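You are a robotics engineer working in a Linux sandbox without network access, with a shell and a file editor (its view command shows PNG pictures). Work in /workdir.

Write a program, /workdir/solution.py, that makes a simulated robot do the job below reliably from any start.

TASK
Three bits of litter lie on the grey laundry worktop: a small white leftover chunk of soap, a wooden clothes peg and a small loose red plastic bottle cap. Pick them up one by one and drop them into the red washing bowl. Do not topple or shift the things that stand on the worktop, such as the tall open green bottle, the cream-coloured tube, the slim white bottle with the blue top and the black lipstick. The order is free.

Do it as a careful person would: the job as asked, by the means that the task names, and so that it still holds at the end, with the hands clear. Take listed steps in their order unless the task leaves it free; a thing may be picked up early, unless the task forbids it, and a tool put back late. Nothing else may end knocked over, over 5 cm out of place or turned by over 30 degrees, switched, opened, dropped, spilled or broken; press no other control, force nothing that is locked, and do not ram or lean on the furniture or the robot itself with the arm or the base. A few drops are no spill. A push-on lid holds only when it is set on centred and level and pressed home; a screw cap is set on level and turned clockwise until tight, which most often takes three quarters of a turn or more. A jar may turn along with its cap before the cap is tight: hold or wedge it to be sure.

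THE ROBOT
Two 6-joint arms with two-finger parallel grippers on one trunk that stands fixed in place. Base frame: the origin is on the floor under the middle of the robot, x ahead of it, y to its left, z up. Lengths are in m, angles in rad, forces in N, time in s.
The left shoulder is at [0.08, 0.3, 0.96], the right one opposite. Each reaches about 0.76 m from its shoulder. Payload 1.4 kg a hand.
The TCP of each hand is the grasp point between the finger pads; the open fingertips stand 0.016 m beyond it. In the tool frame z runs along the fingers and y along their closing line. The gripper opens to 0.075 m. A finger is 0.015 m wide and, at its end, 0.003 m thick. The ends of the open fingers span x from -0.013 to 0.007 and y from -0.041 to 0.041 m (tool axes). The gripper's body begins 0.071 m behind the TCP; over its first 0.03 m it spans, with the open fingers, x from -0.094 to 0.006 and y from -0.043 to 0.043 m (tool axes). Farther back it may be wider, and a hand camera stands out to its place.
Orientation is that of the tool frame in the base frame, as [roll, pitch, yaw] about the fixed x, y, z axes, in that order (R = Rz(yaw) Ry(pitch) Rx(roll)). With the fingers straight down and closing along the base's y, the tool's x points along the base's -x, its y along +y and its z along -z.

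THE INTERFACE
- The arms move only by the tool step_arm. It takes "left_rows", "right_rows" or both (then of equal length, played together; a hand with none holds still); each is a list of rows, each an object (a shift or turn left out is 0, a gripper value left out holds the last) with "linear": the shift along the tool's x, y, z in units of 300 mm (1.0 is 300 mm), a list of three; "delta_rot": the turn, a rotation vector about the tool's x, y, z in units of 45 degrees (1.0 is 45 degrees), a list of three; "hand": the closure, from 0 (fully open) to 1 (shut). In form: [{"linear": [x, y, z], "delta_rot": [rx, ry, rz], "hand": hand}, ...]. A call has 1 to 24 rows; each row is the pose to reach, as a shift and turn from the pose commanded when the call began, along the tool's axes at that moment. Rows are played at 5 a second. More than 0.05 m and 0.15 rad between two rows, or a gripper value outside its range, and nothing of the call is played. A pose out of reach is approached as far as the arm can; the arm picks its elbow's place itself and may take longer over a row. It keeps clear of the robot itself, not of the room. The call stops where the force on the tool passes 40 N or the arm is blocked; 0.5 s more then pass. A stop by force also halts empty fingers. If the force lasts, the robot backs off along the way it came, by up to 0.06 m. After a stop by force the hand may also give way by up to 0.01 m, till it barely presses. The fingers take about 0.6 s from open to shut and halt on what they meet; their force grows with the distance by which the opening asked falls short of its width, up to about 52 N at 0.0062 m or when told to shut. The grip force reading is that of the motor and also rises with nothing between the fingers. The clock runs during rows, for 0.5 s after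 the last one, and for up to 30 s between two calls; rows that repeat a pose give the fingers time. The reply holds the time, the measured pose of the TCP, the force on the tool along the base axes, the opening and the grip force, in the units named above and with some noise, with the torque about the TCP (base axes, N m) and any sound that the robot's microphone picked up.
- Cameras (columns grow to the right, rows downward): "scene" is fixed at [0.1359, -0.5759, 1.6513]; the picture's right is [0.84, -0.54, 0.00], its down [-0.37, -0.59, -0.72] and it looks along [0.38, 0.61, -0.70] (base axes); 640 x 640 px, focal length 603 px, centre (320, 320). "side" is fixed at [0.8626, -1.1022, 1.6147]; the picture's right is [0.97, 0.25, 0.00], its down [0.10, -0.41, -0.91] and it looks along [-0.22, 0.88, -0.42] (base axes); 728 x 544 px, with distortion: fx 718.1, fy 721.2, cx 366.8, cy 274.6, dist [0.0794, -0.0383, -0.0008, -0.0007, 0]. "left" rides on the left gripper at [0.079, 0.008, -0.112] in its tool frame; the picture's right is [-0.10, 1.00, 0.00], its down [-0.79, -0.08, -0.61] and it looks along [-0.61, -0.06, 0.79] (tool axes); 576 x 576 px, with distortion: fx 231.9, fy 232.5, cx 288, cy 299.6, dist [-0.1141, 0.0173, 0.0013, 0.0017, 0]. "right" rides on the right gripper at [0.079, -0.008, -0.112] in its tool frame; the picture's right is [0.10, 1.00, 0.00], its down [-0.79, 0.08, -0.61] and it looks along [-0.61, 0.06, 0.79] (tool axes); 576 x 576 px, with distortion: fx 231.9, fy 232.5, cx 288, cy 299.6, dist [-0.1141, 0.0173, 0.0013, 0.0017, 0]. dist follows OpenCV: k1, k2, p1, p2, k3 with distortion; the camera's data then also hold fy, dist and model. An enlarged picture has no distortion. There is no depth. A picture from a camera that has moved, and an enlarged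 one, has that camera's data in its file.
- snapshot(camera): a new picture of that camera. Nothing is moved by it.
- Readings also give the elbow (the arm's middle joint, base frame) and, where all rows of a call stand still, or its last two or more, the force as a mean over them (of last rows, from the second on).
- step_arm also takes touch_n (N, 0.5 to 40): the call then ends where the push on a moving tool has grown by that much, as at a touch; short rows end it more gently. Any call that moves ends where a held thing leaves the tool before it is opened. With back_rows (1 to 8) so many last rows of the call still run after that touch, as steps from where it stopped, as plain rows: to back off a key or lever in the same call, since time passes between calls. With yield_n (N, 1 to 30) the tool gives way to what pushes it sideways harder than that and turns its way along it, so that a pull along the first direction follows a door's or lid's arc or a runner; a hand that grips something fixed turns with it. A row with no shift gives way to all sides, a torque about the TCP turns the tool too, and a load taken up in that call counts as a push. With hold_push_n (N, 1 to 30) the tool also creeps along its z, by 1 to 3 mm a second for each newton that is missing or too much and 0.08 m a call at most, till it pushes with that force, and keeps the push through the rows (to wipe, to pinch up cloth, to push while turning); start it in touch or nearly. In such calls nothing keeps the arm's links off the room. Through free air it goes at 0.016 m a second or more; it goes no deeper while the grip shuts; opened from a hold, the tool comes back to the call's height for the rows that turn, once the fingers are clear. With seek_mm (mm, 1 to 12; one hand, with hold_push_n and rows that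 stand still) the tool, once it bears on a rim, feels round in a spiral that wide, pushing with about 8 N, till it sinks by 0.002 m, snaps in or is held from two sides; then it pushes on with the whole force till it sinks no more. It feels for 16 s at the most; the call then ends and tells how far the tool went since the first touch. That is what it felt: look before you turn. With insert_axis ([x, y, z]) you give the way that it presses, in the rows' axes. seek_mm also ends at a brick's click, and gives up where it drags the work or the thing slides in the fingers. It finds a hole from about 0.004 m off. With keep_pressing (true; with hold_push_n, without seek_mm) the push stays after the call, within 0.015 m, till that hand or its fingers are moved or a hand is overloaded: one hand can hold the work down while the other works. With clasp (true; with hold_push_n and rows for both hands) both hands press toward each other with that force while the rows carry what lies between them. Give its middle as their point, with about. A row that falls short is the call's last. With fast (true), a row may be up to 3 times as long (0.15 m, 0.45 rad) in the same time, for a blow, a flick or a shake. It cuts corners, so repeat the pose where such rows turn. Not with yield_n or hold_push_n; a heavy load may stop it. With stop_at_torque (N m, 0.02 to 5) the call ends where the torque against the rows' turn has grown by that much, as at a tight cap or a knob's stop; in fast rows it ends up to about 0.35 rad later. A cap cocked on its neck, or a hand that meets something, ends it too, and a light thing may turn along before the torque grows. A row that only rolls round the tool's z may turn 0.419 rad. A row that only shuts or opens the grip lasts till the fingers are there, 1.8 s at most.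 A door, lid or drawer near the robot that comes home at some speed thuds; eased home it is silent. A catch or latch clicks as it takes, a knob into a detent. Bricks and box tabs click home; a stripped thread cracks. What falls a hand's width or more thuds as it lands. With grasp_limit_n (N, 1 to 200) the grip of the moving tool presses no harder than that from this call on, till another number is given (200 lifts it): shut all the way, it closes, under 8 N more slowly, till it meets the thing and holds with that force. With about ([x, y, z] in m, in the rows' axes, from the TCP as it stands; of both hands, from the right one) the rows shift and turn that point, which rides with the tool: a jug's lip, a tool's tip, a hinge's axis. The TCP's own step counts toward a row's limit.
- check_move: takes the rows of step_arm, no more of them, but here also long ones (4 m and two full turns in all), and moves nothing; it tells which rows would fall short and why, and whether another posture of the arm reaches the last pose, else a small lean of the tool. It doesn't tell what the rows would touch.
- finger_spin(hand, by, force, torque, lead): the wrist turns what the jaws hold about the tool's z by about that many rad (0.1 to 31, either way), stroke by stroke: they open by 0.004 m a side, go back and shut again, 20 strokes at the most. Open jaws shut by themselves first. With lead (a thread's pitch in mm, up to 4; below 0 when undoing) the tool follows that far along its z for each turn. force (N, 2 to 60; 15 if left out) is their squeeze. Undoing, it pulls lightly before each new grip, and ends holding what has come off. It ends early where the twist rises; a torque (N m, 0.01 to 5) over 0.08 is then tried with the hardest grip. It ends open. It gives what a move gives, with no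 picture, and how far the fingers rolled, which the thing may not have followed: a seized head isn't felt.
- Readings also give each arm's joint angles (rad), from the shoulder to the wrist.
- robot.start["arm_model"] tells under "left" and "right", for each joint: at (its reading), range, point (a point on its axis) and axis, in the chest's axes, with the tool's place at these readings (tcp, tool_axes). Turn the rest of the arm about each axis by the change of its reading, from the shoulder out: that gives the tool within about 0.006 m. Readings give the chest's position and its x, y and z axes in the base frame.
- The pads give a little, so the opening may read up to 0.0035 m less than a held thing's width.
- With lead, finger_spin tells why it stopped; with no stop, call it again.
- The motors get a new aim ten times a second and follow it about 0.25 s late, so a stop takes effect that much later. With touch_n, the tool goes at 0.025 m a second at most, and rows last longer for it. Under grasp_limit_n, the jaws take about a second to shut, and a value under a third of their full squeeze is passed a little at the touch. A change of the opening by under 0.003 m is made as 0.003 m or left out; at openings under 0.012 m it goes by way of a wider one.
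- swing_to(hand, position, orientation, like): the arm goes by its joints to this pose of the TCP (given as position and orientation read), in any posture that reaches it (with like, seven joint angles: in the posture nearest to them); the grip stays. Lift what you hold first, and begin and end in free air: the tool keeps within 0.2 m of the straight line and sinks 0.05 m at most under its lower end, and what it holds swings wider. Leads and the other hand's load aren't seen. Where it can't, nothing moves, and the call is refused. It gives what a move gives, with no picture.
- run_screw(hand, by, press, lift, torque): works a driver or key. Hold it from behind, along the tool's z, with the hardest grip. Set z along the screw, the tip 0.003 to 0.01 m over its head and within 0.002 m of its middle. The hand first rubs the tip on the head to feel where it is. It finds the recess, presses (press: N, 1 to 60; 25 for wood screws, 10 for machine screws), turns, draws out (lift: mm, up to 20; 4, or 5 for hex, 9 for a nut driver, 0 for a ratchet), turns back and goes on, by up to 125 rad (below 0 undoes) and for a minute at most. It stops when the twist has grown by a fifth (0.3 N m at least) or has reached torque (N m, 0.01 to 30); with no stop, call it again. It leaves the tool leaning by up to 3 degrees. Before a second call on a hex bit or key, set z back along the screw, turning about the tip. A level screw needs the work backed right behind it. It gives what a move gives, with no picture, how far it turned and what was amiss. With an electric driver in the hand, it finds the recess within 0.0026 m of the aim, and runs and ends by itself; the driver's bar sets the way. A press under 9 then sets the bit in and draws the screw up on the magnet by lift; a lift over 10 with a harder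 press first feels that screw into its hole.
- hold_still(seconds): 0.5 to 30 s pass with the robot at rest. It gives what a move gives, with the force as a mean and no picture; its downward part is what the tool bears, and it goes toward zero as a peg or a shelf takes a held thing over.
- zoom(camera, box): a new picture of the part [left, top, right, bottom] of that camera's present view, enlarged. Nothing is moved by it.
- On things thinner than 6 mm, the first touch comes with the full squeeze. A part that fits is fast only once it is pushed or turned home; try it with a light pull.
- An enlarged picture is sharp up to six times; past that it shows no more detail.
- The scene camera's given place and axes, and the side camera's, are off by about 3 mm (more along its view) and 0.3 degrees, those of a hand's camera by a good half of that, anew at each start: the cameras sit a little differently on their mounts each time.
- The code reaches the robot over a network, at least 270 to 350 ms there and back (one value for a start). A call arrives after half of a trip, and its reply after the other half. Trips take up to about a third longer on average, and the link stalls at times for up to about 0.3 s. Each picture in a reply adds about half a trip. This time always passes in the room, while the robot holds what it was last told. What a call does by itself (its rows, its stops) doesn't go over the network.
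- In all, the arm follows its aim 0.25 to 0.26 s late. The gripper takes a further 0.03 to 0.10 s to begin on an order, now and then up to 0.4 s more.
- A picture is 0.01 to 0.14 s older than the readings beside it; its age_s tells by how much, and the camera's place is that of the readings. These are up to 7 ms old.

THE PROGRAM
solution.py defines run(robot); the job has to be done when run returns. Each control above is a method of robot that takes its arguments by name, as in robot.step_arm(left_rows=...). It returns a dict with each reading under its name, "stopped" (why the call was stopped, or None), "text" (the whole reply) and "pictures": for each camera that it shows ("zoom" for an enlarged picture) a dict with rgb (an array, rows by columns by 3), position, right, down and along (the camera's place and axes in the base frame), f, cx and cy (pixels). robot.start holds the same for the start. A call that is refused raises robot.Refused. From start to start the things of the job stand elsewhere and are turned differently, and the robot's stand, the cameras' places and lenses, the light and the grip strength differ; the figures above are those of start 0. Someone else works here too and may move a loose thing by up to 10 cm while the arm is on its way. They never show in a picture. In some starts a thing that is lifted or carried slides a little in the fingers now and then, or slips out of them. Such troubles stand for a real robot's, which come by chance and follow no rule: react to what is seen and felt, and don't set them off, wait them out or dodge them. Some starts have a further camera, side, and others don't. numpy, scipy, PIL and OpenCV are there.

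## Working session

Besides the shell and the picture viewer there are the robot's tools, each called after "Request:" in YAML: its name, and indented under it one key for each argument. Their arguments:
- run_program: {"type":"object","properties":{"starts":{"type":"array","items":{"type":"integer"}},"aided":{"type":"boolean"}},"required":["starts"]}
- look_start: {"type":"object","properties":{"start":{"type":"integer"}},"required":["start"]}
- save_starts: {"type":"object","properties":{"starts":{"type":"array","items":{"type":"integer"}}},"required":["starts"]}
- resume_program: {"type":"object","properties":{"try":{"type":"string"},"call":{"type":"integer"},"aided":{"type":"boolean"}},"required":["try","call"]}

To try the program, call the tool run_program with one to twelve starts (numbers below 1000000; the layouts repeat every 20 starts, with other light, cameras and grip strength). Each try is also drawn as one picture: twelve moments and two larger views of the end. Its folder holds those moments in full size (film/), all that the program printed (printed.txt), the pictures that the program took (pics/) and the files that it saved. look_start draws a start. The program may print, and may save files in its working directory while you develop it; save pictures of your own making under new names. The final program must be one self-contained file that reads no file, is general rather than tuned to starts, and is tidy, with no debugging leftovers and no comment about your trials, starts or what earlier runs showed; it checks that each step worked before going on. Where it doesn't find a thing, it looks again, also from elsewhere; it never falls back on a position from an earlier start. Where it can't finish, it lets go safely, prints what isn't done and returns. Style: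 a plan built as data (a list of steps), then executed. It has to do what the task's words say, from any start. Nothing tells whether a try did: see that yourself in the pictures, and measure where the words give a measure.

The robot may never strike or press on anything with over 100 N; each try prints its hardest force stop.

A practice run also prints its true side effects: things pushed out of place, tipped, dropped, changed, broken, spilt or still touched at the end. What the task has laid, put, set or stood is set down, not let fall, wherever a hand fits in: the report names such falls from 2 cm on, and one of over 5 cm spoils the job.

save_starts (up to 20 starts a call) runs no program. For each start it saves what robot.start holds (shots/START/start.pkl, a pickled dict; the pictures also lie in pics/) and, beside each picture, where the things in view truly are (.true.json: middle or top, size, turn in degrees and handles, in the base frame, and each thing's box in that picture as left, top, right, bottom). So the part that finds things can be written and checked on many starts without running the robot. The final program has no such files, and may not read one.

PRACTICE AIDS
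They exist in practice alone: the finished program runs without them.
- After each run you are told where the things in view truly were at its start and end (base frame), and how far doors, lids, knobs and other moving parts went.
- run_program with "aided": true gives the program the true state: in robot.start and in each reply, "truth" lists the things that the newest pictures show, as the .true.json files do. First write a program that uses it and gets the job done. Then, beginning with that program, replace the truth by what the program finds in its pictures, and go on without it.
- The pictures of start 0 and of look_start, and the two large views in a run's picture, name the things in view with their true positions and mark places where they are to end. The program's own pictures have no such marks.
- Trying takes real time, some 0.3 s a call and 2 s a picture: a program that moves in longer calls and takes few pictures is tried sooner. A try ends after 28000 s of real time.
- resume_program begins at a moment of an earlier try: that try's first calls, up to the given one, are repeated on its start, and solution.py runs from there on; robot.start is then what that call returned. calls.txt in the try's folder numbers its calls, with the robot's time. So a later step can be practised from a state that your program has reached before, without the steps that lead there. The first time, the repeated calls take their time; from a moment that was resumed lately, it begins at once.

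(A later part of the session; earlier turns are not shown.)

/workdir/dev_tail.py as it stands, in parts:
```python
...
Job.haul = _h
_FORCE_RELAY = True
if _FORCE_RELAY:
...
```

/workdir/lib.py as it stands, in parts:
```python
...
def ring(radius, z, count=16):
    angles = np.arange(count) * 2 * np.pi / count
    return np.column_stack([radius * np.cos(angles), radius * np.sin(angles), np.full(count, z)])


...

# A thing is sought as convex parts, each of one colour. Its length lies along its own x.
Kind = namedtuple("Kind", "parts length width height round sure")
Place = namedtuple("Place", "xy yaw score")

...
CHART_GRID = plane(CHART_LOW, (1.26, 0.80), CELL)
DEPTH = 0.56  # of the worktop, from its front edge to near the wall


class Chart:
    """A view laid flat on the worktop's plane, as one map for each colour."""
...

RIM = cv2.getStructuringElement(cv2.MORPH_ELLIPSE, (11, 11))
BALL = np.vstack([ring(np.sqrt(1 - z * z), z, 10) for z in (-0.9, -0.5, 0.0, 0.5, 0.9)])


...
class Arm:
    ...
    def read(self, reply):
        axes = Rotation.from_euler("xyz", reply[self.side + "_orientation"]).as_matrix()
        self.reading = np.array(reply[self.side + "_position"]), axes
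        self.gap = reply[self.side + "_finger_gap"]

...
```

```bash
cd /workdir; sed -i 's/_FORCE_RELAY = True/_FORCE_RELAY = False/' dev_tail.py; python3 - <<'P'
def rep(a,b):
    global s
    assert s.count(a)==1,(s.count(a),a)
    s=s.replace(a,b)
f='src/40_chart.py'; s=open(f).read()
t='''RIM = cv2.getStructuringElement(cv2.MORPH_ELLIPSE, (11, 11))
BALL = np.vstack([ring(np.sqrt(1 - z * z), z, 10) for z in (-0.9, -0.5, 0.0, 0.5, 0.9)])
'''
rep(t+'\n\n','')
rep('''DEPTH = 0.56  # of the worktop, from its front edge to near the wall
''','''DEPTH = 0.56  # of the worktop, from its front edge to near the wall
RIM = cv2.getStructuringElement(cv2.MORPH_ELLIPSE, (11, 11))  # the surroundings that an outline is compared with
BALL = np.vstack([ring(np.sqrt(1 - z * z), z, 10) for z in (-0.9, -0.5, 0.0, 0.5, 0.9)])
''')
open(f,'w').write(s)
f='src/20_things.py'; s=open(f).read()
rep('''# A thing is sought as convex parts, each of one colour. Its length lies along its own x.
''','''# A thing is sought as convex parts, each of one colour. Its length lies along its own x.
# sure is the least score at which it counts as found.
''')
open(f,'w').write(s)
P
./build.sh; cp lib.py solution.py; python3 -c "import solution"; awk 'length>120' solution.py; grep -n -i -E "open\(|pickle|truth|debug|start [0-9]|trial" solution.py; grep -n "#" solution.py | grep -v -- "----" | cut -c1-150; md5sum solution.py
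```

```text
521:    """One arm: its readings, the pose last commanded, and how far the readings are off the truth.
14:TOP = 0.91  # height of the worktop
34:# A thing is sought as convex parts, each of one colour. Its length lies along its own x.
35:# sure is the least score at which it counts as found.
39:BOWL_FOOT = 0.083  # its radius
54:# The heaviest goes first, so that it can't knock the others out. Each has the colour that shows it in the bowl.
208:DEPTH = 0.56  # of the worktop, from its front edge to near the wall
209:RIM = cv2.getStructuringElement(cv2.MORPH_ELLIPSE, (11, 11))  # the surroundings that an outline is compared with
225:        grain = distance ** 2 / np.abs(offset[..., 2]) / view.focal[0]  # length of a pixel on the plane
247:        # In the hand's shade, white is no brighter than the worktop, but it still has no speckle.
418:# The joints: swing, shoulder, elbow (0 is straight), wrist pitch, wrist side, roll.
477:# Balls that cover the hand, as x, y, z and radius in the tool frame; a finger's y counts from its pad.
486:FINGERTIP = np.array([(-0.01, 0.0, 0.016), (0.007, 0.0, 0.016)])  # its two corners
504:ROW_RATE = 5  # rows a second
533:        self.error = np.zeros(7)  # a shift of the wrist, then offsets of the swing and the three wrist joints
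666:HOVER = 0.085  # how far back along the fingers an approach begins
668:OUT_OF_REACH = 100  # the cost of a pick by an arm that does not reach the bowl
891:ATTEMPTS = 6  # for each bit of litter
892:NEAREST_EDGE = 0.45  # where the worktop is taken to begin until the arms are out of the camera's way
893:HEADROOM = 0.18  # kept over all of the worktop until it is known what stands there
894:# Joint angles of the left arm; the right arm's are their mirror images.
897:PEEK = (-0.1, 0.54, 0.72, 0.7, 0.0, 1.8)  # into the bowl; the swing counts from its bearing
912:        self.side_pose = None  # the side camera's, once matched to the scene camera
913:        self.references = []  # the fixed cameras' views of the worktop, to match the hands' pictures to
914:        self.things = {}  # the places of what is on the worktop
915:        self.binned = set()  # the litter that the last look into the bowl showed
1064:            arm.set_fingers(0.0)  # empty fingers shut all the way
1078:            if attempt == 2:  # what is held can't be set down, so the fingers open where they are
146db9f78f3a1aea27308ad74f905465  solution.py
```

Request:
run_program:
  starts: [100,221,342,463,584,705,826,947,1068,1189,1310,1431]

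```text
start 100: the program ran to its end; ended at 218 s after 89 calls; force stops 0; side effects: none; picture: runs/017_start100/film.png
truly, at the start (base frame, m): bar of soap middle [0.604, -0.114, 0.918], turned -161.0 degrees; washing bowl middle [0.73, 0.058, 0.95], turned -180.0 degrees; clothes peg middle [0.555, 0.006, 0.915], turned -157.0 degrees; lid middle [0.57, 0.198, 0.924], turned 180.0 degrees; hand cream tube middle [0.535, -0.265, 0.997], turned 50.0 degrees; conditioner bottle middle [0.623, -0.245, 0.981], turned -97.0 degrees; lipstick middle [0.59, 0.358, 0.935], turned 180.0 degrees; lipstick cap middle [0.59, 0.358, 0.96], turned 180.0 degrees; tumble dryer water tank middle [0.606, 0.261, 0.768], slid to 0.0 (shut 0.0, open 0.2); scrubbing brush middle [0.558, 0.503, 0.952], turned -90.0 degrees; tumble dryer program dial middle [0.524, 0.078, 0.776], turned to -0.0 degrees (shut 0.0, open 315.0); tumble dryer start button middle [0.532, -0.182, 0.76], slid to -0.0 (shut 0.0, open 0.002); washing machine power button middle [0.532, 0.529, 0.76], slid to -0.0 (shut 0.0, open 0.002); tumble dryer power button middle [0.532, -0.077, 0.76], slid to -0.0 (shut 0.0, open 0.002); conditioner flip lid middle [0.623, -0.245, 1.057], turned to -0.0 degrees (shut 0.0, open 150.0); toilet cleaner bottle middle [0.734, 0.283, 1.041], turned -50.0 degrees
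truly, at the end (base frame, m): bar of soap middle [0.773, 0.067, 0.922], turned -78.0 degrees; washing bowl middle [0.737, 0.06, 0.95], turned -180.0 degrees; clothes peg middle [0.798, 0.093, 0.925], turned -63.0 degrees; lid middle [0.677, 0.086, 0.936], turned -57.0 degrees; hand cream tube middle [0.535, -0.265, 0.997], turned 50.0 degrees; conditioner bottle middle [0.623, -0.245, 0.981], turned -97.0 degrees; lipstick middle [0.59, 0.358, 0.935], turned 180.0 degrees; scrubbing brush middle [0.558, 0.503, 0.952], turned -90.0 degrees; lipstick cap middle [0.59, 0.358, 0.96], turned 180.0 degrees
truly, parts that move: tumble dryer water tank slides from 0 (shut) to 200 (open) mm: 0 at the start, 0 to 0 on the way, 0 at the end; tumble dryer program dial turns from 0 (shut) to 315 (open) degrees: -0 at the start, -0 to -0 on the way, -0 at the end; tumble dryer start button slides from 0 (shut) to 2 (open) mm: -0 at the start, -0 to -0 on the way, -0 at the end; washing machine power button slides from 0 (shut) to 2 (open) mm: -0 at the start, -0 to -0 on the way, -0 at the end; tumble dryer power button slides from 0 (shut) to 2 (open) mm: -0 at the start, -0 to -0 on the way, -0 at the end; conditioner flip lid turns from 0 (shut) to 150 (open) degrees: -0 at the start, -0 to -0 on the way, -0 at the end; washing machine program dial turns from 0 (shut) to 315 (open) degrees: -0 at the start, -0 to -0 on the way, -0 at the end; laundry liquid pump slides from 0 (shut) to 30 (open) mm: -0 at the start, -0 to -0 on the way, -0 at the end
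The soap is in the bowl.
The cap is in the bowl.
The peg is in the bowl.

start 221: the program ran to its end; ended at 222 s after 94 calls; force stops 0; side effects: none; picture: runs/017_start221/film.png
truly, at the start (base frame, m): bar of soap middle [0.578, -0.185, 0.918], turned -110.0 degrees; washing bowl middle [0.78, 0.068, 0.95], turned -180.0 degrees; clothes peg middle [0.552, -0.07, 0.915], turned 69.0 degrees; lid middle [0.62, 0.208, 0.924], turned 180.0 degrees; hand cream tube middle [0.786, -0.215, 0.997], turned 33.0 degrees; conditioner bottle middle [0.655, -0.166, 0.981], turned 5.0 degrees; lipstick middle [0.64, 0.368, 0.935], turned 180.0 degrees; tumble dryer program dial middle [0.574, 0.178, 0.776], turned to -0.0 degrees (shut 0.0, open 315.0); lipstick cap middle [0.64, 0.368, 0.96], turned 180.0 degrees; tumble dryer water tank middle [0.656, 0.361, 0.768], slid to 0.0 (shut 0.0, open 0.2); tumble dryer start button middle [0.582, -0.082, 0.76], slid to -0.0 (shut 0.0, open 0.002); washing machine start button middle [0.582, 0.524, 0.76], slid to -0.0 (shut 0.0, open 0.002); conditioner flip lid middle [0.655, -0.166, 1.057], turned to -0.0 degrees (shut 0.0, open 150.0); tumble dryer power button middle [0.582, 0.023, 0.76], slid to -0.0 (shut 0.0, open 0.002); scrubbing brush middle [0.608, 0.603, 0.952], turned -90.0 degrees; washing machine power button middle [0.582, 0.629, 0.76], slid to -0.0 (shut 0.0, open 0.002)
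truly, at the end (base frame, m): bar of soap middle [0.819, 0.112, 0.934], turned -39.0 degrees; washing bowl middle [0.778, 0.066, 0.95], turned 180.0 degrees; clothes peg middle [0.798, 0.045, 0.919], turned 152.0 degrees; lid middle [0.729, 0.087, 0.932], turned -107.0 degrees; hand cream tube middle [0.786, -0.215, 0.997], turned 33.0 degrees; conditioner bottle middle [0.655, -0.166, 0.981], turned 5.0 degrees; lipstick middle [0.64, 0.368, 0.935], turned 180.0 degrees; scrubbing brush middle [0.608, 0.603, 0.952], turned -90.0 degrees
truly, parts that move: tumble dryer program dial turns from 0 (shut) to 315 (open) degrees: -0 at the start, -0 to -0 on the way, -0 at the end; tumble dryer water tank slides from 0 (shut) to 200 (open) mm: 0 at the start, 0 to 0 on the way, 0 at the end; tumble dryer start button slides from 0 (shut) to 2 (open) mm: -0 at the start, -0 to -0 on the way, -0 at the end; washing machine start button slides from 0 (shut) to 2 (open) mm: -0 at the start, -0 to -0 on the way, -0 at the end; conditioner flip lid turns from 0 (shut) to 150 (open) degrees: -0 at the start, -0 to -0 on the way, -0 at the end; tumble dryer power button slides from 0 (shut) to 2 (open) mm: -0 at the start, -0 to -0 on the way, -0 at the end; washing machine power button slides from 0 (shut) to 2 (open) mm: -0 at the start, -0 to -0 on the way, -0 at the end; second spray bottle trigger turns from 0 (shut) to 20 (open) degrees: -0 at the start, -0 to -0 on the way, -0 at the end
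The soap is in the bowl.
The cap is in the bowl.
The peg is in the bowl.

start 342: the program ran to its end; ended at 211 s after 84 calls; force stops 0; side effects: none; picture: runs/017_start342/film.png
truly, at the start (base frame, m): bar of soap middle [0.486, -0.1, 0.918], turned -92.0 degrees; washing bowl middle [0.73, 0.119, 0.95], turned -180.0 degrees; clothes peg middle [0.525, 0.196, 0.915], turned 149.0 degrees; lid middle [0.57, 0.259, 0.924], turned 180.0 degrees; hand cream tube middle [0.683, -0.261, 0.997], turned -66.0 degrees; conditioner bottle middle [0.817, -0.2, 0.981], turned -16.0 degrees; lipstick middle [0.59, 0.419, 0.935], turned 180.0 degrees; lipstick cap middle [0.59, 0.419, 0.96], turned 180.0 degrees; tumble dryer water tank middle [0.606, 0.311, 0.768], slid to 0.0 (shut 0.0, open 0.2); tumble dryer program dial middle [0.524, 0.128, 0.776], turned to -0.0 degrees (shut 0.0, open 315.0); tumble dryer start button middle [0.532, -0.132, 0.76], slid to -0.0 (shut 0.0, open 0.002); washing machine start button middle [0.532, 0.474, 0.76], slid to -0.0 (shut 0.0, open 0.002); scrubbing brush middle [0.558, 0.553, 0.952], turned -90.0 degrees; tumble dryer power button middle [0.532, -0.027, 0.76], slid to -0.0 (shut 0.0, open 0.002); washing machine power button middle [0.532, 0.579, 0.76], slid to -0.0 (shut 0.0, open 0.002); toilet cleaner bottle middle [0.745, 0.316, 1.041], turned -155.0 degrees
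truly, at the end (base frame, m): bar of soap middle [0.715, 0.084, 0.922], turned -88.0 degrees; washing bowl middle [0.73, 0.119, 0.95], turned 180.0 degrees; clothes peg middle [0.761, 0.155, 0.92], turned -171.0 degrees; lid middle [0.676, 0.155, 0.932], turned 143.0 degrees; hand cream tube middle [0.683, -0.261, 0.997], turned -66.0 degrees; conditioner bottle middle [0.817, -0.2, 0.981], turned -16.0 degrees; lipstick middle [0.59, 0.419, 0.935], turned 180.0 degrees; scrubbing brush middle [0.558, 0.553, 0.952], turned -90.0 degrees; lipstick cap middle [0.59, 0.419, 0.96], turned 180.0 degrees; kitchen scale tare button middle [0.532, 0.755, 0.929], slid to -0.0 (shut 0.0, open 0.002)
truly, parts that move: tumble dryer water tank slides from 0 (shut) to 200 (open) mm: 0 at the start, 0 to 0 on the way, 0 at the end; tumble dryer program dial turns from 0 (shut) to 315 (open) degrees: -0 at the start, -0 to -0 on the way, -0 at the end; tumble dryer start button slides from 0 (shut) to 2 (open) mm: -0 at the start, -0 to -0 on the way, -0 at the end; washing machine start button slides from 0 (shut) to 2 (open) mm: -0 at the start, -0 to -0 on the way, -0 at the end; tumble dryer power button slides from 0 (shut) to 2 (open) mm: -0 at the start, -0 to -0 on the way, -0 at the end; washing machine power button slides from 0 (shut) to 2 (open) mm: -0 at the start, -0 to -0 on the way, -0 at the end; kitchen scale tare button slides from 0 (shut) to 2 (open) mm: -0 at the start, -0 to -0 on the way, -0 at the end; washing machine program dial turns from 0 (shut) to 315 (open) degrees: -0 at the start, -0 to -0 on the way, -0 at the end
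The soap is in the bowl.
The cap is in the bowl.
The peg is in the bowl.

start 463: the program ran to its end; ended at 266 s after 106 calls; force stops 0; side effects: none; picture: runs/017_start463/film.png
truly, at the start (base frame, m): bar of soap middle [0.609, -0.158, 0.918], turned -1.0 degrees; washing bowl middle [0.73, 0.014, 0.95], turned -180.0 degrees; clothes peg middle [0.531, -0.066, 0.915], turned -139.0 degrees; lid middle [0.57, 0.154, 0.924], turned 180.0 degrees; hand cream tube middle [0.524, -0.356, 0.997], turned -98.0 degrees; conditioner bottle middle [0.726, -0.243, 0.981], turned -89.0 degrees; lipstick middle [0.59, 0.314, 0.935], turned 180.0 degrees; washing machine start button middle [0.532, 0.374, 0.76], slid to -0.0 (shut 0.0, open 0.002); lipstick cap middle [0.59, 0.314, 0.96], turned 180.0 degrees; scrubbing brush middle [0.558, 0.453, 0.952], turned -90.0 degrees; tumble dryer water tank middle [0.606, 0.211, 0.768], slid to 0.0 (shut 0.0, open 0.2); washing machine power button middle [0.532, 0.479, 0.76], slid to -0.0 (shut 0.0, open 0.002); tumble dryer start button middle [0.532, -0.232, 0.76], slid to -0.0 (shut 0.0, open 0.002); tumble dryer power button middle [0.532, -0.127, 0.76], slid to -0.0 (shut 0.0, open 0.002); tumble dryer program dial middle [0.524, 0.028, 0.776], turned to -0.0 degrees (shut 0.0, open 315.0); washing machine program dial middle [0.524, 0.634, 0.776], turned to -0.0 degrees (shut 0.0, open 315.0)
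truly, at the end (base frame, m): bar of soap middle [0.753, -0.02, 0.922], turned -60.0 degrees; washing bowl middle [0.73, 0.013, 0.95], turned 180.0 degrees; clothes peg middle [0.776, 0.04, 0.919], turned -50.0 degrees; lid middle [0.669, 0.016, 0.932], turned 51.0 degrees; hand cream tube middle [0.524, -0.356, 0.997], turned -98.0 degrees; conditioner bottle middle [0.726, -0.243, 0.981], turned -89.0 degrees; lipstick middle [0.59, 0.314, 0.935], turned 180.0 degrees; scrubbing brush middle [0.558, 0.453, 0.952], turned -90.0 degrees; kitchen scale tare button middle [0.532, 0.655, 0.929], slid to -0.0 (shut 0.0, open 0.002); lipstick cap middle [0.59, 0.314, 0.96], turned 180.0 degrees
truly, parts that move: washing machine start button slides from 0 (shut) to 2 (open) mm: -0 at the start, -0 to -0 on the way, -0 at the end; tumble dryer water tank slides from 0 (shut) to 200 (open) mm: 0 at the start, 0 to 0 on the way, 0 at the end; washing machine power button slides from 0 (shut) to 2 (open) mm: -0 at the start, -0 to -0 on the way, -0 at the end; tumble dryer start button slides from 0 (shut) to 2 (open) mm: -0 at the start, -0 to -0 on the way, -0 at the end; tumble dryer power button slides from 0 (shut) to 2 (open) mm: -0 at the start, -0 to -0 on the way, -0 at the end; tumble dryer program dial turns from 0 (shut) to 315 (open) degrees: -0 at the start, -0 to -0 on the way, -0 at the end; washing machine program dial turns from 0 (shut) to 315 (open) degrees: -0 at the start, -0 to -0 on the way, -0 at the end; kitchen scale tare button slides from 0 (shut) to 2 (open) mm: -0 at the start, -0 to -0 on the way, -0 at the end
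Setback with the soap: the soap is not where it was
The soap is in the bowl.
The cap is in the bowl.
The peg is in the bowl.

start 584: the program ran to its end; ended at 299 s after 122 calls; force stops 0; side effects: none; picture: runs/017_start584/film.png
truly, at the start (base frame, m): bar of soap middle [0.533, -0.197, 0.918], turned -102.0 degrees; washing bowl middle [0.73, 0.09, 0.95], turned -180.0 degrees; clothes peg middle [0.533, 0.113, 0.915], turned -64.0 degrees; lid middle [0.57, 0.23, 0.924], turned 180.0 degrees; hand cream tube middle [0.604, -0.256, 0.997], turned -97.0 degrees; conditioner bottle middle [0.612, -0.182, 0.981], turned -145.0 degrees; lipstick middle [0.59, 0.39, 0.935], turned 180.0 degrees; tumble dryer program dial middle [0.524, 0.178, 0.776], turned to -0.0 degrees (shut 0.0, open 315.0); lipstick cap middle [0.59, 0.39, 0.96], turned 180.0 degrees; tumble dryer water tank middle [0.606, 0.361, 0.768], slid to 0.0 (shut 0.0, open 0.2); tumble dryer start button middle [0.532, -0.082, 0.76], slid to -0.0 (shut 0.0, open 0.002); washing machine start button middle [0.532, 0.524, 0.76], slid to -0.0 (shut 0.0, open 0.002); conditioner flip lid middle [0.612, -0.182, 1.057], turned to -0.0 degrees (shut 0.0, open 150.0); tumble dryer power button middle [0.532, 0.023, 0.76], slid to -0.0 (shut 0.0, open 0.002); scrubbing brush middle [0.558, 0.603, 0.952], turned -90.0 degrees; washing machine power button middle [0.532, 0.629, 0.76], slid to -0.0 (shut 0.0, open 0.002)
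truly, at the end (base frame, m): bar of soap middle [0.756, 0.128, 0.922], turned -87.0 degrees; washing bowl middle [0.731, 0.092, 0.95], turned 180.0 degrees; clothes peg middle [0.731, 0.052, 0.92], turned 56.0 degrees; lid middle [0.692, 0.109, 0.932], turned -107.0 degrees; hand cream tube middle [0.604, -0.256, 0.997], turned -97.0 degrees; conditioner bottle middle [0.612, -0.182, 0.981], turned -145.0 degrees; lipstick middle [0.59, 0.39, 0.935], turned 180.0 degrees; scrubbing brush middle [0.558, 0.603, 0.952], turned -90.0 degrees; lipstick cap middle [0.59, 0.39, 0.96], turned 180.0 degrees; kitchen scale tare button middle [0.532, 0.805, 0.929], slid to -0.0 (shut 0.0, open 0.002)
truly, parts that move: tumble dryer program dial turns from 0 (shut) to 315 (open) degrees: -0 at the start, -0 to -0 on the way, -0 at the end; tumble dryer water tank slides from 0 (shut) to 200 (open) mm: 0 at the start, 0 to 0 on the way, 0 at the end; tumble dryer start button slides from 0 (shut) to 2 (open) mm: -0 at the start, -0 to -0 on the way, -0 at the end; washing machine start button slides from 0 (shut) to 2 (open) mm: -0 at the start, -0 to -0 on the way, -0 at the end; conditioner flip lid turns from 0 (shut) to 150 (open) degrees: -0 at the start, -0 to -0 on the way, -0 at the end; tumble dryer power button slides from 0 (shut) to 2 (open) mm: -0 at the start, -0 to -0 on the way, -0 at the end; washing machine power button slides from 0 (shut) to 2 (open) mm: -0 at the start, -0 to -0 on the way, -0 at the end; laundry liquid pump slides from 0 (shut) to 30 (open) mm: -0 at the start, -0 to -0 on the way, -0 at the end
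Setback with the soap: stopped in row 7 (right hand): the held thing left the tool; the commanded pose is now the measured one
Setback while drawing back: the soap has slipped out of the fingers
The soap is in the bowl.
The cap is in the bowl.
The peg is in the bowl.

start 705: the program ran to its end; ended at 217 s after 91 calls; force stops 0; side effects: none; picture: runs/017_start705/film.png
truly, at the start (base frame, m): bar of soap middle [0.544, -0.11, 0.918], turned -153.0 degrees; washing bowl middle [0.78, 0.061, 0.95], turned -180.0 degrees; clothes peg middle [0.604, 0.153, 0.915], turned -15.0 degrees; lid middle [0.62, 0.201, 0.924], turned 180.0 degrees; hand cream tube middle [0.792, -0.26, 0.997], turned 53.0 degrees; conditioner bottle middle [0.906, -0.279, 0.981], turned -69.0 degrees; lipstick middle [0.64, 0.361, 0.935], turned 180.0 degrees; tumble dryer start button middle [0.582, -0.182, 0.76], slid to -0.0 (shut 0.0, open 0.002); lipstick cap middle [0.64, 0.361, 0.96], turned 180.0 degrees; tumble dryer water tank middle [0.656, 0.261, 0.768], slid to 0.0 (shut 0.0, open 0.2); scrubbing brush middle [0.608, 0.503, 0.952], turned -90.0 degrees; tumble dryer program dial middle [0.574, 0.078, 0.776], turned to -0.0 degrees (shut 0.0, open 315.0); tumble dryer power button middle [0.582, -0.077, 0.76], slid to -0.0 (shut 0.0, open 0.002); washing machine power button middle [0.582, 0.529, 0.76], slid to -0.0 (shut 0.0, open 0.002); washing machine program dial middle [0.574, 0.684, 0.776], turned to -0.0 degrees (shut 0.0, open 315.0); toilet cleaner bottle middle [0.821, 0.24, 1.041], turned 0.0 degrees
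truly, at the end (base frame, m): bar of soap middle [0.777, 0.068, 0.922], turned 158.0 degrees; washing bowl middle [0.784, 0.055, 0.95], turned -177.0 degrees; clothes peg middle [0.807, 0.084, 0.919], turned -24.0 degrees; lid middle [0.727, 0.076, 0.928], turned 19.0 degrees; hand cream tube middle [0.792, -0.26, 0.997], turned 53.0 degrees; conditioner bottle middle [0.906, -0.279, 0.981], turned -69.0 degrees; lipstick middle [0.64, 0.361, 0.935], turned 180.0 degrees; scrubbing brush middle [0.608, 0.503, 0.952], turned -90.0 degrees
truly, parts that move: tumble dryer start button slides from 0 (shut) to 2 (open) mm: -0 at the start, -0 to -0 on the way, -0 at the end; tumble dryer water tank slides from 0 (shut) to 200 (open) mm: 0 at the start, 0 to 0 on the way, 0 at the end; tumble dryer program dial turns from 0 (shut) to 315 (open) degrees: -0 at the start, -0 to -0 on the way, -0 at the end; tumble dryer power button slides from 0 (shut) to 2 (open) mm: -0 at the start, -0 to -0 on the way, -0 at the end; washing machine power button slides from 0 (shut) to 2 (open) mm: -0 at the start, -0 to -0 on the way, -0 at the end; washing machine program dial turns from 0 (shut) to 315 (open) degrees: -0 at the start, -0 to -0 on the way, -0 at the end; washing machine start button slides from 0 (shut) to 2 (open) mm: -0 at the start, -0 to -0 on the way, -0 at the end; conditioner flip lid turns from 0 (shut) to 150 (open) degrees: -0 at the start, -0 to -0 on the way, -0 at the end
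The soap is in the bowl.
The cap is in the bowl.
The peg is in the bowl.

start 826: the program ran to its end; ended at 265 s after 107 calls; force stops 0; side effects: none; picture: runs/017_start826/film.png
truly, at the start (base frame, m): bar of soap middle [0.592, -0.191, 0.918], turned -148.0 degrees; washing bowl middle [0.73, 0.017, 0.95], turned -180.0 degrees; clothes peg middle [0.508, -0.133, 0.915], turned -7.0 degrees; lid middle [0.57, 0.157, 0.924], turned 180.0 degrees; hand cream tube middle [0.742, -0.326, 0.997], turned 179.0 degrees; conditioner bottle middle [0.764, -0.242, 0.981], turned 59.0 degrees; lipstick middle [0.59, 0.317, 0.935], turned 180.0 degrees; lipstick cap middle [0.59, 0.317, 0.96], turned 180.0 degrees; tumble dryer water tank middle [0.606, 0.311, 0.768], slid to 0.0 (shut 0.0, open 0.2); tumble dryer program dial middle [0.524, 0.128, 0.776], turned to -0.0 degrees (shut 0.0, open 315.0); tumble dryer start button middle [0.532, -0.132, 0.76], slid to -0.0 (shut 0.0, open 0.002); scrubbing brush middle [0.558, 0.553, 0.952], turned -90.0 degrees; tumble dryer power button middle [0.532, -0.027, 0.76], slid to -0.0 (shut 0.0, open 0.002); washing machine power button middle [0.532, 0.579, 0.76], slid to -0.0 (shut 0.0, open 0.002); toilet cleaner bottle middle [0.761, 0.306, 1.041], turned 22.0 degrees; conditioner flip lid middle [0.764, -0.242, 1.057], turned to -0.0 degrees (shut 0.0, open 150.0)
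truly, at the end (base frame, m): bar of soap middle [0.726, 0.005, 0.922], turned -122.0 degrees; washing bowl middle [0.73, 0.017, 0.95], turned 180.0 degrees; clothes peg middle [0.772, -0.009, 0.92], turned 92.0 degrees; lid middle [0.689, 0.03, 0.932], turned -179.0 degrees; hand cream tube middle [0.742, -0.326, 0.997], turned 179.0 degrees; conditioner bottle middle [0.764, -0.242, 0.981], turned 59.0 degrees; lipstick middle [0.59, 0.317, 0.935], turned 180.0 degrees; scrubbing brush middle [0.558, 0.553, 0.952], turned -90.0 degrees; kitchen scale tare button middle [0.532, 0.755, 0.929], slid to -0.0 (shut 0.0, open 0.002); lipstick cap middle [0.59, 0.317, 0.96], turned 180.0 degrees
truly, parts that move: tumble dryer water tank slides from 0 (shut) to 200 (open) mm: 0 at the start, 0 to 0 on the way, 0 at the end; tumble dryer program dial turns from 0 (shut) to 315 (open) degrees: -0 at the start, -0 to -0 on the way, -0 at the end; tumble dryer start button slides from 0 (shut) to 2 (open) mm: -0 at the start, -0 to -0 on the way, -0 at the end; tumble dryer power button slides from 0 (shut) to 2 (open) mm: -0 at the start, -0 to -0 on the way, -0 at the end; washing machine power button slides from 0 (shut) to 2 (open) mm: -0 at the start, -0 to -0 on the way, -0 at the end; conditioner flip lid turns from 0 (shut) to 150 (open) degrees: -0 at the start, -0 to -0 on the way, -0 at the end; kitchen scale tare button slides from 0 (shut) to 2 (open) mm: -0 at the start, -0 to -0 on the way, -0 at the end; washing machine program dial turns from 0 (shut) to 315 (open) degrees: -0 at the start, -0 to -0 on the way, -0 at the end
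Setback with the soap: the soap is not where it was
The soap is in the bowl.
The cap is in the bowl.
The peg is in the bowl.

start 947: the program ran to its end; ended at 266 s after 107 calls; force stops 0; side effects: none; picture: runs/017_start947/film.png
truly, at the start (base frame, m): bar of soap middle [0.616, -0.322, 0.918], turned -84.0 degrees; washing bowl middle [0.764, -0.02, 0.95], turned -180.0 degrees; clothes peg middle [0.527, -0.057, 0.915], turned 124.0 degrees; lid middle [0.604, 0.12, 0.924], turned -180.0 degrees; hand cream tube middle [0.771, -0.406, 0.997], turned -105.0 degrees; conditioner bottle middle [0.753, -0.173, 0.981], turned -162.0 degrees; lipstick middle [0.624, 0.28, 0.935], turned -180.0 degrees; tumble dryer start button middle [0.532, -0.232, 0.76], slid to -0.0 (shut 0.0, open 0.002); washing machine start button middle [0.532, 0.374, 0.76], slid to -0.0 (shut 0.0, open 0.002); scrubbing brush middle [0.558, 0.453, 0.952], turned -90.0 degrees; lipstick cap middle [0.624, 0.28, 0.96], turned -180.0 degrees; tumble dryer power button middle [0.532, -0.127, 0.76], slid to -0.0 (shut 0.0, open 0.002); tumble dryer water tank middle [0.606, 0.211, 0.768], slid to 0.0 (shut 0.0, open 0.2); washing machine power button middle [0.532, 0.479, 0.76], slid to -0.0 (shut 0.0, open 0.002); tumble dryer program dial middle [0.524, 0.028, 0.776], turned to -0.0 degrees (shut 0.0, open 315.0); washing machine program dial middle [0.524, 0.634, 0.776], turned to -0.0 degrees (shut 0.0, open 315.0)
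truly, at the end (base frame, m): bar of soap middle [0.765, -0.019, 0.922], turned -69.0 degrees; washing bowl middle [0.765, -0.02, 0.95], turned 180.0 degrees; clothes peg middle [0.765, -0.08, 0.922], turned -167.0 degrees; lid middle [0.72, 0.02, 0.932], turned -110.0 degrees; hand cream tube middle [0.771, -0.406, 0.997], turned -105.0 degrees; conditioner bottle middle [0.753, -0.173, 0.981], turned -162.0 degrees; lipstick middle [0.624, 0.28, 0.935], turned -180.0 degrees
truly, parts that move: tumble dryer start button slides from 0 (shut) to 2 (open) mm: -0 at the start, -0 to -0 on the way, -0 at the end; washing machine start button slides from 0 (shut) to 2 (open) mm: -0 at the start, -0 to -0 on the way, -0 at the end; tumble dryer power button slides from 0 (shut) to 2 (open) mm: -0 at the start, -0 to -0 on the way, -0 at the end; tumble dryer water tank slides from 0 (shut) to 200 (open) mm: 0 at the start, 0 to 0 on the way, 0 at the end; washing machine power button slides from 0 (shut) to 2 (open) mm: -0 at the start, -0 to -0 on the way, -0 at the end; tumble dryer program dial turns from 0 (shut) to 315 (open) degrees: -0 at the start, -0 to -0 on the way, -0 at the end; washing machine program dial turns from 0 (shut) to 315 (open) degrees: -0 at the start, -0 to -0 on the way, -0 at the end; conditioner flip lid turns from 0 (shut) to 150 (open) degrees: -0 at the start, -0 to -0 on the way, -0 at the end
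Setback with the soap: the soap is not where it was
The soap is in the bowl.
The cap is in the bowl.
The peg is in the bowl.

start 1068: the program ran to its end; ended at 214 s after 88 calls; force stops 0; side effects: none; picture: runs/017_start1068/film.png
truly, at the start (base frame, m): bar of soap middle [0.604, -0.172, 0.918], turned 3.0 degrees; washing bowl middle [0.73, 0.009, 0.95], turned -180.0 degrees; clothes peg middle [0.571, -0.033, 0.915], turned 50.0 degrees; lid middle [0.57, 0.149, 0.924], turned 180.0 degrees; hand cream tube middle [0.593, -0.256, 0.997], turned -157.0 degrees; conditioner bottle middle [0.72, -0.375, 0.981], turned -177.0 degrees; lipstick middle [0.59, 0.309, 0.935], turned 180.0 degrees; tumble dryer start button middle [0.532, -0.232, 0.76], slid to -0.0 (shut 0.0, open 0.002); lipstick cap middle [0.59, 0.309, 0.96], turned 180.0 degrees; scrubbing brush middle [0.558, 0.453, 0.952], turned -90.0 degrees; tumble dryer power button middle [0.532, -0.127, 0.76], slid to -0.0 (shut 0.0, open 0.002); tumble dryer water tank middle [0.606, 0.211, 0.768], slid to 0.0 (shut 0.0, open 0.2); washing machine power button middle [0.532, 0.479, 0.76], slid to -0.0 (shut 0.0, open 0.002); tumble dryer program dial middle [0.524, 0.028, 0.776], turned to -0.0 degrees (shut 0.0, open 315.0); washing machine program dial middle [0.524, 0.634, 0.776], turned to -0.0 degrees (shut 0.0, open 315.0); conditioner flip lid middle [0.72, -0.375, 1.057], turned to -0.0 degrees (shut 0.0, open 150.0)
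truly, at the end (base frame, m): bar of soap middle [0.732, 0.022, 0.922], turned -41.0 degrees; washing bowl middle [0.73, 0.009, 0.95], turned -180.0 degrees; clothes peg middle [0.702, -0.005, 0.919], turned 117.0 degrees; lid middle [0.667, 0.003, 0.928], turned 3.0 degrees; hand cream tube middle [0.593, -0.256, 0.997], turned -157.0 degrees; conditioner bottle middle [0.72, -0.375, 0.981], turned -177.0 degrees; lipstick middle [0.59, 0.309, 0.935], turned 180.0 degrees; scrubbing brush middle [0.558, 0.453, 0.952], turned -90.0 degrees; kitchen scale tare button middle [0.532, 0.655, 0.929], slid to -0.0 (shut 0.0, open 0.002); lipstick cap middle [0.59, 0.309, 0.96], turned 180.0 degrees
truly, parts that move: tumble dryer start button slides from 0 (shut) to 2 (open) mm: -0 at the start, -0 to -0 on the way, -0 at the end; tumble dryer power button slides from 0 (shut) to 2 (open) mm: -0 at the start, -0 to -0 on the way, -0 at the end; tumble dryer water tank slides from 0 (shut) to 200 (open) mm: 0 at the start, 0 to 0 on the way, 0 at the end; washing machine power button slides from 0 (shut) to 2 (open) mm: -0 at the start, -0 to -0 on the way, -0 at the end; tumble dryer program dial turns from 0 (shut) to 315 (open) degrees: -0 at the start, -0 to -0 on the way, -0 at the end; washing machine program dial turns from 0 (shut) to 315 (open) degrees: -0 at the start, -0 to -0 on the way, -0 at the end; conditioner flip lid turns from 0 (shut) to 150 (open) degrees: -0 at the start, -0 to -0 on the way, -0 at the end; kitchen scale tare button slides from 0 (shut) to 2 (open) mm: -0 at the start, -0 to -0 on the way, -0 at the end
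The soap is in the bowl.
The cap is in the bowl.
The peg is in the bowl.

start 1189: the program ran to its end; ended at 244 s after 97 calls; force stops 0; side effects: none; picture: runs/017_start1189/film.png
truly, at the start (base frame, m): bar of soap middle [0.703, -0.257, 0.918], turned -177.0 degrees; washing bowl middle [0.73, -0.073, 0.95], turned -180.0 degrees; clothes peg middle [0.484, -0.162, 0.915], turned -73.0 degrees; lid middle [0.57, 0.067, 0.924], turned 180.0 degrees; hand cream tube middle [0.529, -0.385, 0.997], turned 30.0 degrees; conditioner bottle middle [0.713, -0.422, 0.981], turned -42.0 degrees; lipstick middle [0.59, 0.227, 0.935], turned 180.0 degrees; tumble dryer start button middle [0.532, -0.232, 0.76], slid to -0.0 (shut 0.0, open 0.002); washing machine start button middle [0.532, 0.374, 0.76], slid to -0.0 (shut 0.0, open 0.002); lipstick cap middle [0.59, 0.227, 0.96], turned 180.0 degrees; scrubbing brush middle [0.558, 0.453, 0.952], turned -90.0 degrees; tumble dryer power button middle [0.532, -0.127, 0.76], slid to -0.0 (shut 0.0, open 0.002); tumble dryer water tank middle [0.606, 0.211, 0.768], slid to 0.0 (shut 0.0, open 0.2); washing machine power button middle [0.532, 0.479, 0.76], slid to -0.0 (shut 0.0, open 0.002); tumble dryer program dial middle [0.524, 0.028, 0.776], turned to -0.0 degrees (shut 0.0, open 315.0); washing machine program dial middle [0.524, 0.634, 0.776], turned to -0.0 degrees (shut 0.0, open 315.0)
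truly, at the end (base frame, m): bar of soap middle [0.736, -0.083, 0.922], turned -132.0 degrees; washing bowl middle [0.73, -0.073, 0.95], turned -180.0 degrees; clothes peg middle [0.68, -0.088, 0.935], turned -87.0 degrees; lid middle [0.673, -0.044, 0.928], turned -76.0 degrees; hand cream tube middle [0.529, -0.385, 0.997], turned 30.0 degrees; conditioner bottle middle [0.713, -0.422, 0.981], turned -42.0 degrees; lipstick middle [0.59, 0.227, 0.935], turned 180.0 degrees; scrubbing brush middle [0.558, 0.453, 0.952], turned -90.0 degrees; washing machine power button middle [0.532, 0.479, 0.76], slid to -0.0 (shut 0.0, open 0.002); washing machine program dial middle [0.524, 0.634, 0.776], turned to -0.0 degrees (shut 0.0, open 315.0)
truly, parts that move: tumble dryer start button slides from 0 (shut) to 2 (open) mm: -0 at the start, -0 to -0 on the way, -0 at the end; washing machine start button slides from 0 (shut) to 2 (open) mm: -0 at the start, -0 to -0 on the way, -0 at the end; tumble dryer power button slides from 0 (shut) to 2 (open) mm: -0 at the start, -0 to -0 on the way, -0 at the end; tumble dryer water tank slides from 0 (shut) to 200 (open) mm: 0 at the start, 0 to 0 on the way, 0 at the end; washing machine power button slides from 0 (shut) to 2 (open) mm: -0 at the start, -0 to -0 on the way, -0 at the end; tumble dryer program dial turns from 0 (shut) to 315 (open) degrees: -0 at the start, -0 to -0 on the way, -0 at the end; washing machine program dial turns from 0 (shut) to 315 (open) degrees: -0 at the start, -0 to -0 on the way, -0 at the end; conditioner flip lid turns from 0 (shut) to 150 (open) degrees: -0 at the start, -0 to -0 on the way, -0 at the end
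The soap is in the bowl.
The cap is in the bowl.
The peg is in the bowl.

start 1310: the program ran to its end; ended at 244 s after 96 calls; force stops 0; side effects: none; picture: runs/017_start1310/film.png
truly, at the start (base frame, m): bar of soap middle [0.533, -0.144, 0.918], turned 141.0 degrees; washing bowl middle [0.73, 0.118, 0.95], turned -180.0 degrees; clothes peg middle [0.513, 0.066, 0.915], turned -143.0 degrees; lid middle [0.57, 0.258, 0.924], turned 180.0 degrees; hand cream tube middle [0.641, -0.209, 0.997], turned 59.0 degrees; conditioner bottle middle [0.818, -0.236, 0.981], turned 100.0 degrees; lipstick middle [0.59, 0.418, 0.935], turned 180.0 degrees; tumble dryer program dial middle [0.524, 0.128, 0.776], turned to -0.0 degrees (shut 0.0, open 315.0); tumble dryer water tank middle [0.606, 0.311, 0.768], slid to 0.0 (shut 0.0, open 0.2); lipstick cap middle [0.59, 0.418, 0.96], turned 180.0 degrees; tumble dryer start button middle [0.532, -0.132, 0.76], slid to -0.0 (shut 0.0, open 0.002); washing machine start button middle [0.532, 0.474, 0.76], slid to -0.0 (shut 0.0, open 0.002); scrubbing brush middle [0.558, 0.553, 0.952], turned -90.0 degrees; tumble dryer power button middle [0.532, -0.027, 0.76], slid to -0.0 (shut 0.0, open 0.002); washing machine power button middle [0.532, 0.579, 0.76], slid to -0.0 (shut 0.0, open 0.002); toilet cleaner bottle middle [0.782, 0.317, 1.041], turned -82.0 degrees
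truly, at the end (base frame, m): bar of soap middle [0.728, 0.112, 0.922], turned 160.0 degrees; washing bowl middle [0.73, 0.118, 0.95], turned -180.0 degrees; clothes peg middle [0.686, 0.121, 0.932], turned 141.0 degrees; lid middle [0.695, 0.169, 0.928], turned 116.0 degrees; hand cream tube middle [0.641, -0.209, 0.997], turned 59.0 degrees; conditioner bottle middle [0.818, -0.236, 0.981], turned 100.0 degrees; lipstick middle [0.59, 0.418, 0.935], turned 180.0 degrees; scrubbing brush middle [0.558, 0.553, 0.952], turned -90.0 degrees; lipstick cap middle [0.59, 0.418, 0.96], turned 180.0 degrees; kitchen scale tare button middle [0.532, 0.755, 0.929], slid to -0.0 (shut 0.0, open 0.002)
truly, parts that move: tumble dryer program dial turns from 0 (shut) to 315 (open) degrees: -0 at the start, -0 to -0 on the way, -0 at the end; tumble dryer water tank slides from 0 (shut) to 200 (open) mm: 0 at the start, 0 to 0 on the way, 0 at the end; tumble dryer start button slides from 0 (shut) to 2 (open) mm: -0 at the start, -0 to -0 on the way, -0 at the end; washing machine start button slides from 0 (shut) to 2 (open) mm: -0 at the start, -0 to -0 on the way, -0 at the end; tumble dryer power button slides from 0 (shut) to 2 (open) mm: -0 at the start, -0 to -0 on the way, -0 at the end; washing machine power button slides from 0 (shut) to 2 (open) mm: -0 at the start, -0 to -0 on the way, -0 at the end; kitchen scale tare button slides from 0 (shut) to 2 (open) mm: -0 at the start, -0 to -0 on the way, -0 at the end; washing machine program dial turns from 0 (shut) to 315 (open) degrees: -0 at the start, -0 to -0 on the way, -0 at the end
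The soap is in the bowl.
The cap is in the bowl.
The peg is in the bowl.

start 1431: the program ran to its end; ended at 212 s after 92 calls; force stops 0; side effects: none; picture: runs/017_start1431/film.png
truly, at the start (base frame, m): bar of soap middle [0.521, -0.139, 0.918], turned 126.0 degrees; washing bowl middle [0.73, 0.017, 0.95], turned -180.0 degrees; clothes peg middle [0.5, -0.045, 0.915], turned -47.0 degrees; lid middle [0.57, 0.157, 0.924], turned 180.0 degrees; hand cream tube middle [0.683, -0.255, 0.997], turned 29.0 degrees; conditioner bottle middle [0.804, -0.305, 0.981], turned 96.0 degrees; lipstick middle [0.59, 0.317, 0.935], turned 180.0 degrees; lipstick cap middle [0.59, 0.317, 0.96], turned 180.0 degrees; tumble dryer water tank middle [0.606, 0.311, 0.768], slid to 0.0 (shut 0.0, open 0.2); tumble dryer program dial middle [0.524, 0.128, 0.776], turned to -0.0 degrees (shut 0.0, open 315.0); tumble dryer start button middle [0.532, -0.132, 0.76], slid to -0.0 (shut 0.0, open 0.002); washing machine start button middle [0.532, 0.474, 0.76], slid to -0.0 (shut 0.0, open 0.002); scrubbing brush middle [0.558, 0.553, 0.952], turned -90.0 degrees; tumble dryer power button middle [0.532, -0.027, 0.76], slid to -0.0 (shut 0.0, open 0.002); washing machine power button middle [0.532, 0.579, 0.76], slid to -0.0 (shut 0.0, open 0.002); toilet cleaner bottle middle [0.76, 0.34, 1.041], turned -88.0 degrees
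truly, at the end (base frame, m): bar of soap middle [0.734, -0.007, 0.945], turned 59.0 degrees; washing bowl middle [0.73, 0.017, 0.95], turned 180.0 degrees; clothes peg middle [0.678, 0.026, 0.92], turned -75.0 degrees; lid middle [0.693, 0.062, 0.928], turned -90.0 degrees; hand cream tube middle [0.683, -0.255, 0.997], turned 29.0 degrees; conditioner bottle middle [0.804, -0.305, 0.981], turned 96.0 degrees; lipstick middle [0.59, 0.317, 0.935], turned 180.0 degrees; scrubbing brush middle [0.558, 0.553, 0.952], turned -90.0 degrees; kitchen scale tare button middle [0.532, 0.755, 0.929], slid to -0.0 (shut 0.0, open 0.002); lipstick cap middle [0.59, 0.317, 0.96], turned 180.0 degrees
truly, parts that move: tumble dryer water tank slides from 0 (shut) to 200 (open) mm: 0 at the start, 0 to 0 on the way, 0 at the end; tumble dryer program dial turns from 0 (shut) to 315 (open) degrees: -0 at the start, -0 to -0 on the way, -0 at the end; tumble dryer start button slides from 0 (shut) to 2 (open) mm: -0 at the start, -0 to -0 on the way, -0 at the end; washing machine start button slides from 0 (shut) to 2 (open) mm: -0 at the start, -0 to -0 on the way, -0 at the end; tumble dryer power button slides from 0 (shut) to 2 (open) mm: -0 at the start, -0 to -0 on the way, -0 at the end; washing machine power button slides from 0 (shut) to 2 (open) mm: -0 at the start, -0 to -0 on the way, -0 at the end; conditioner flip lid turns from 0 (shut) to 150 (open) degrees: -0 at the start, -0 to -0 on the way, -0 at the end; kitchen scale tare button slides from 0 (shut) to 2 (open) mm: -0 at the start, -0 to -0 on the way, -0 at the end
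The soap is in the bowl.
The cap is in the bowl.
The peg is in the bowl.
```

```bash
cd /workdir; md5sum solution.py lib.py; wc -l solution.py; ls runs | tail -15
```

```text
146db9f78f3a1aea27308ad74f905465  solution.py
146db9f78f3a1aea27308ad74f905465  lib.py
1236 solution.py
016_start61
016_start66
016_start76
017_start100
017_start1068
017_start1189
017_start1310
017_start1431
017_start221
017_start342
017_start463
017_start584
017_start705
017_start826
017_start947
```

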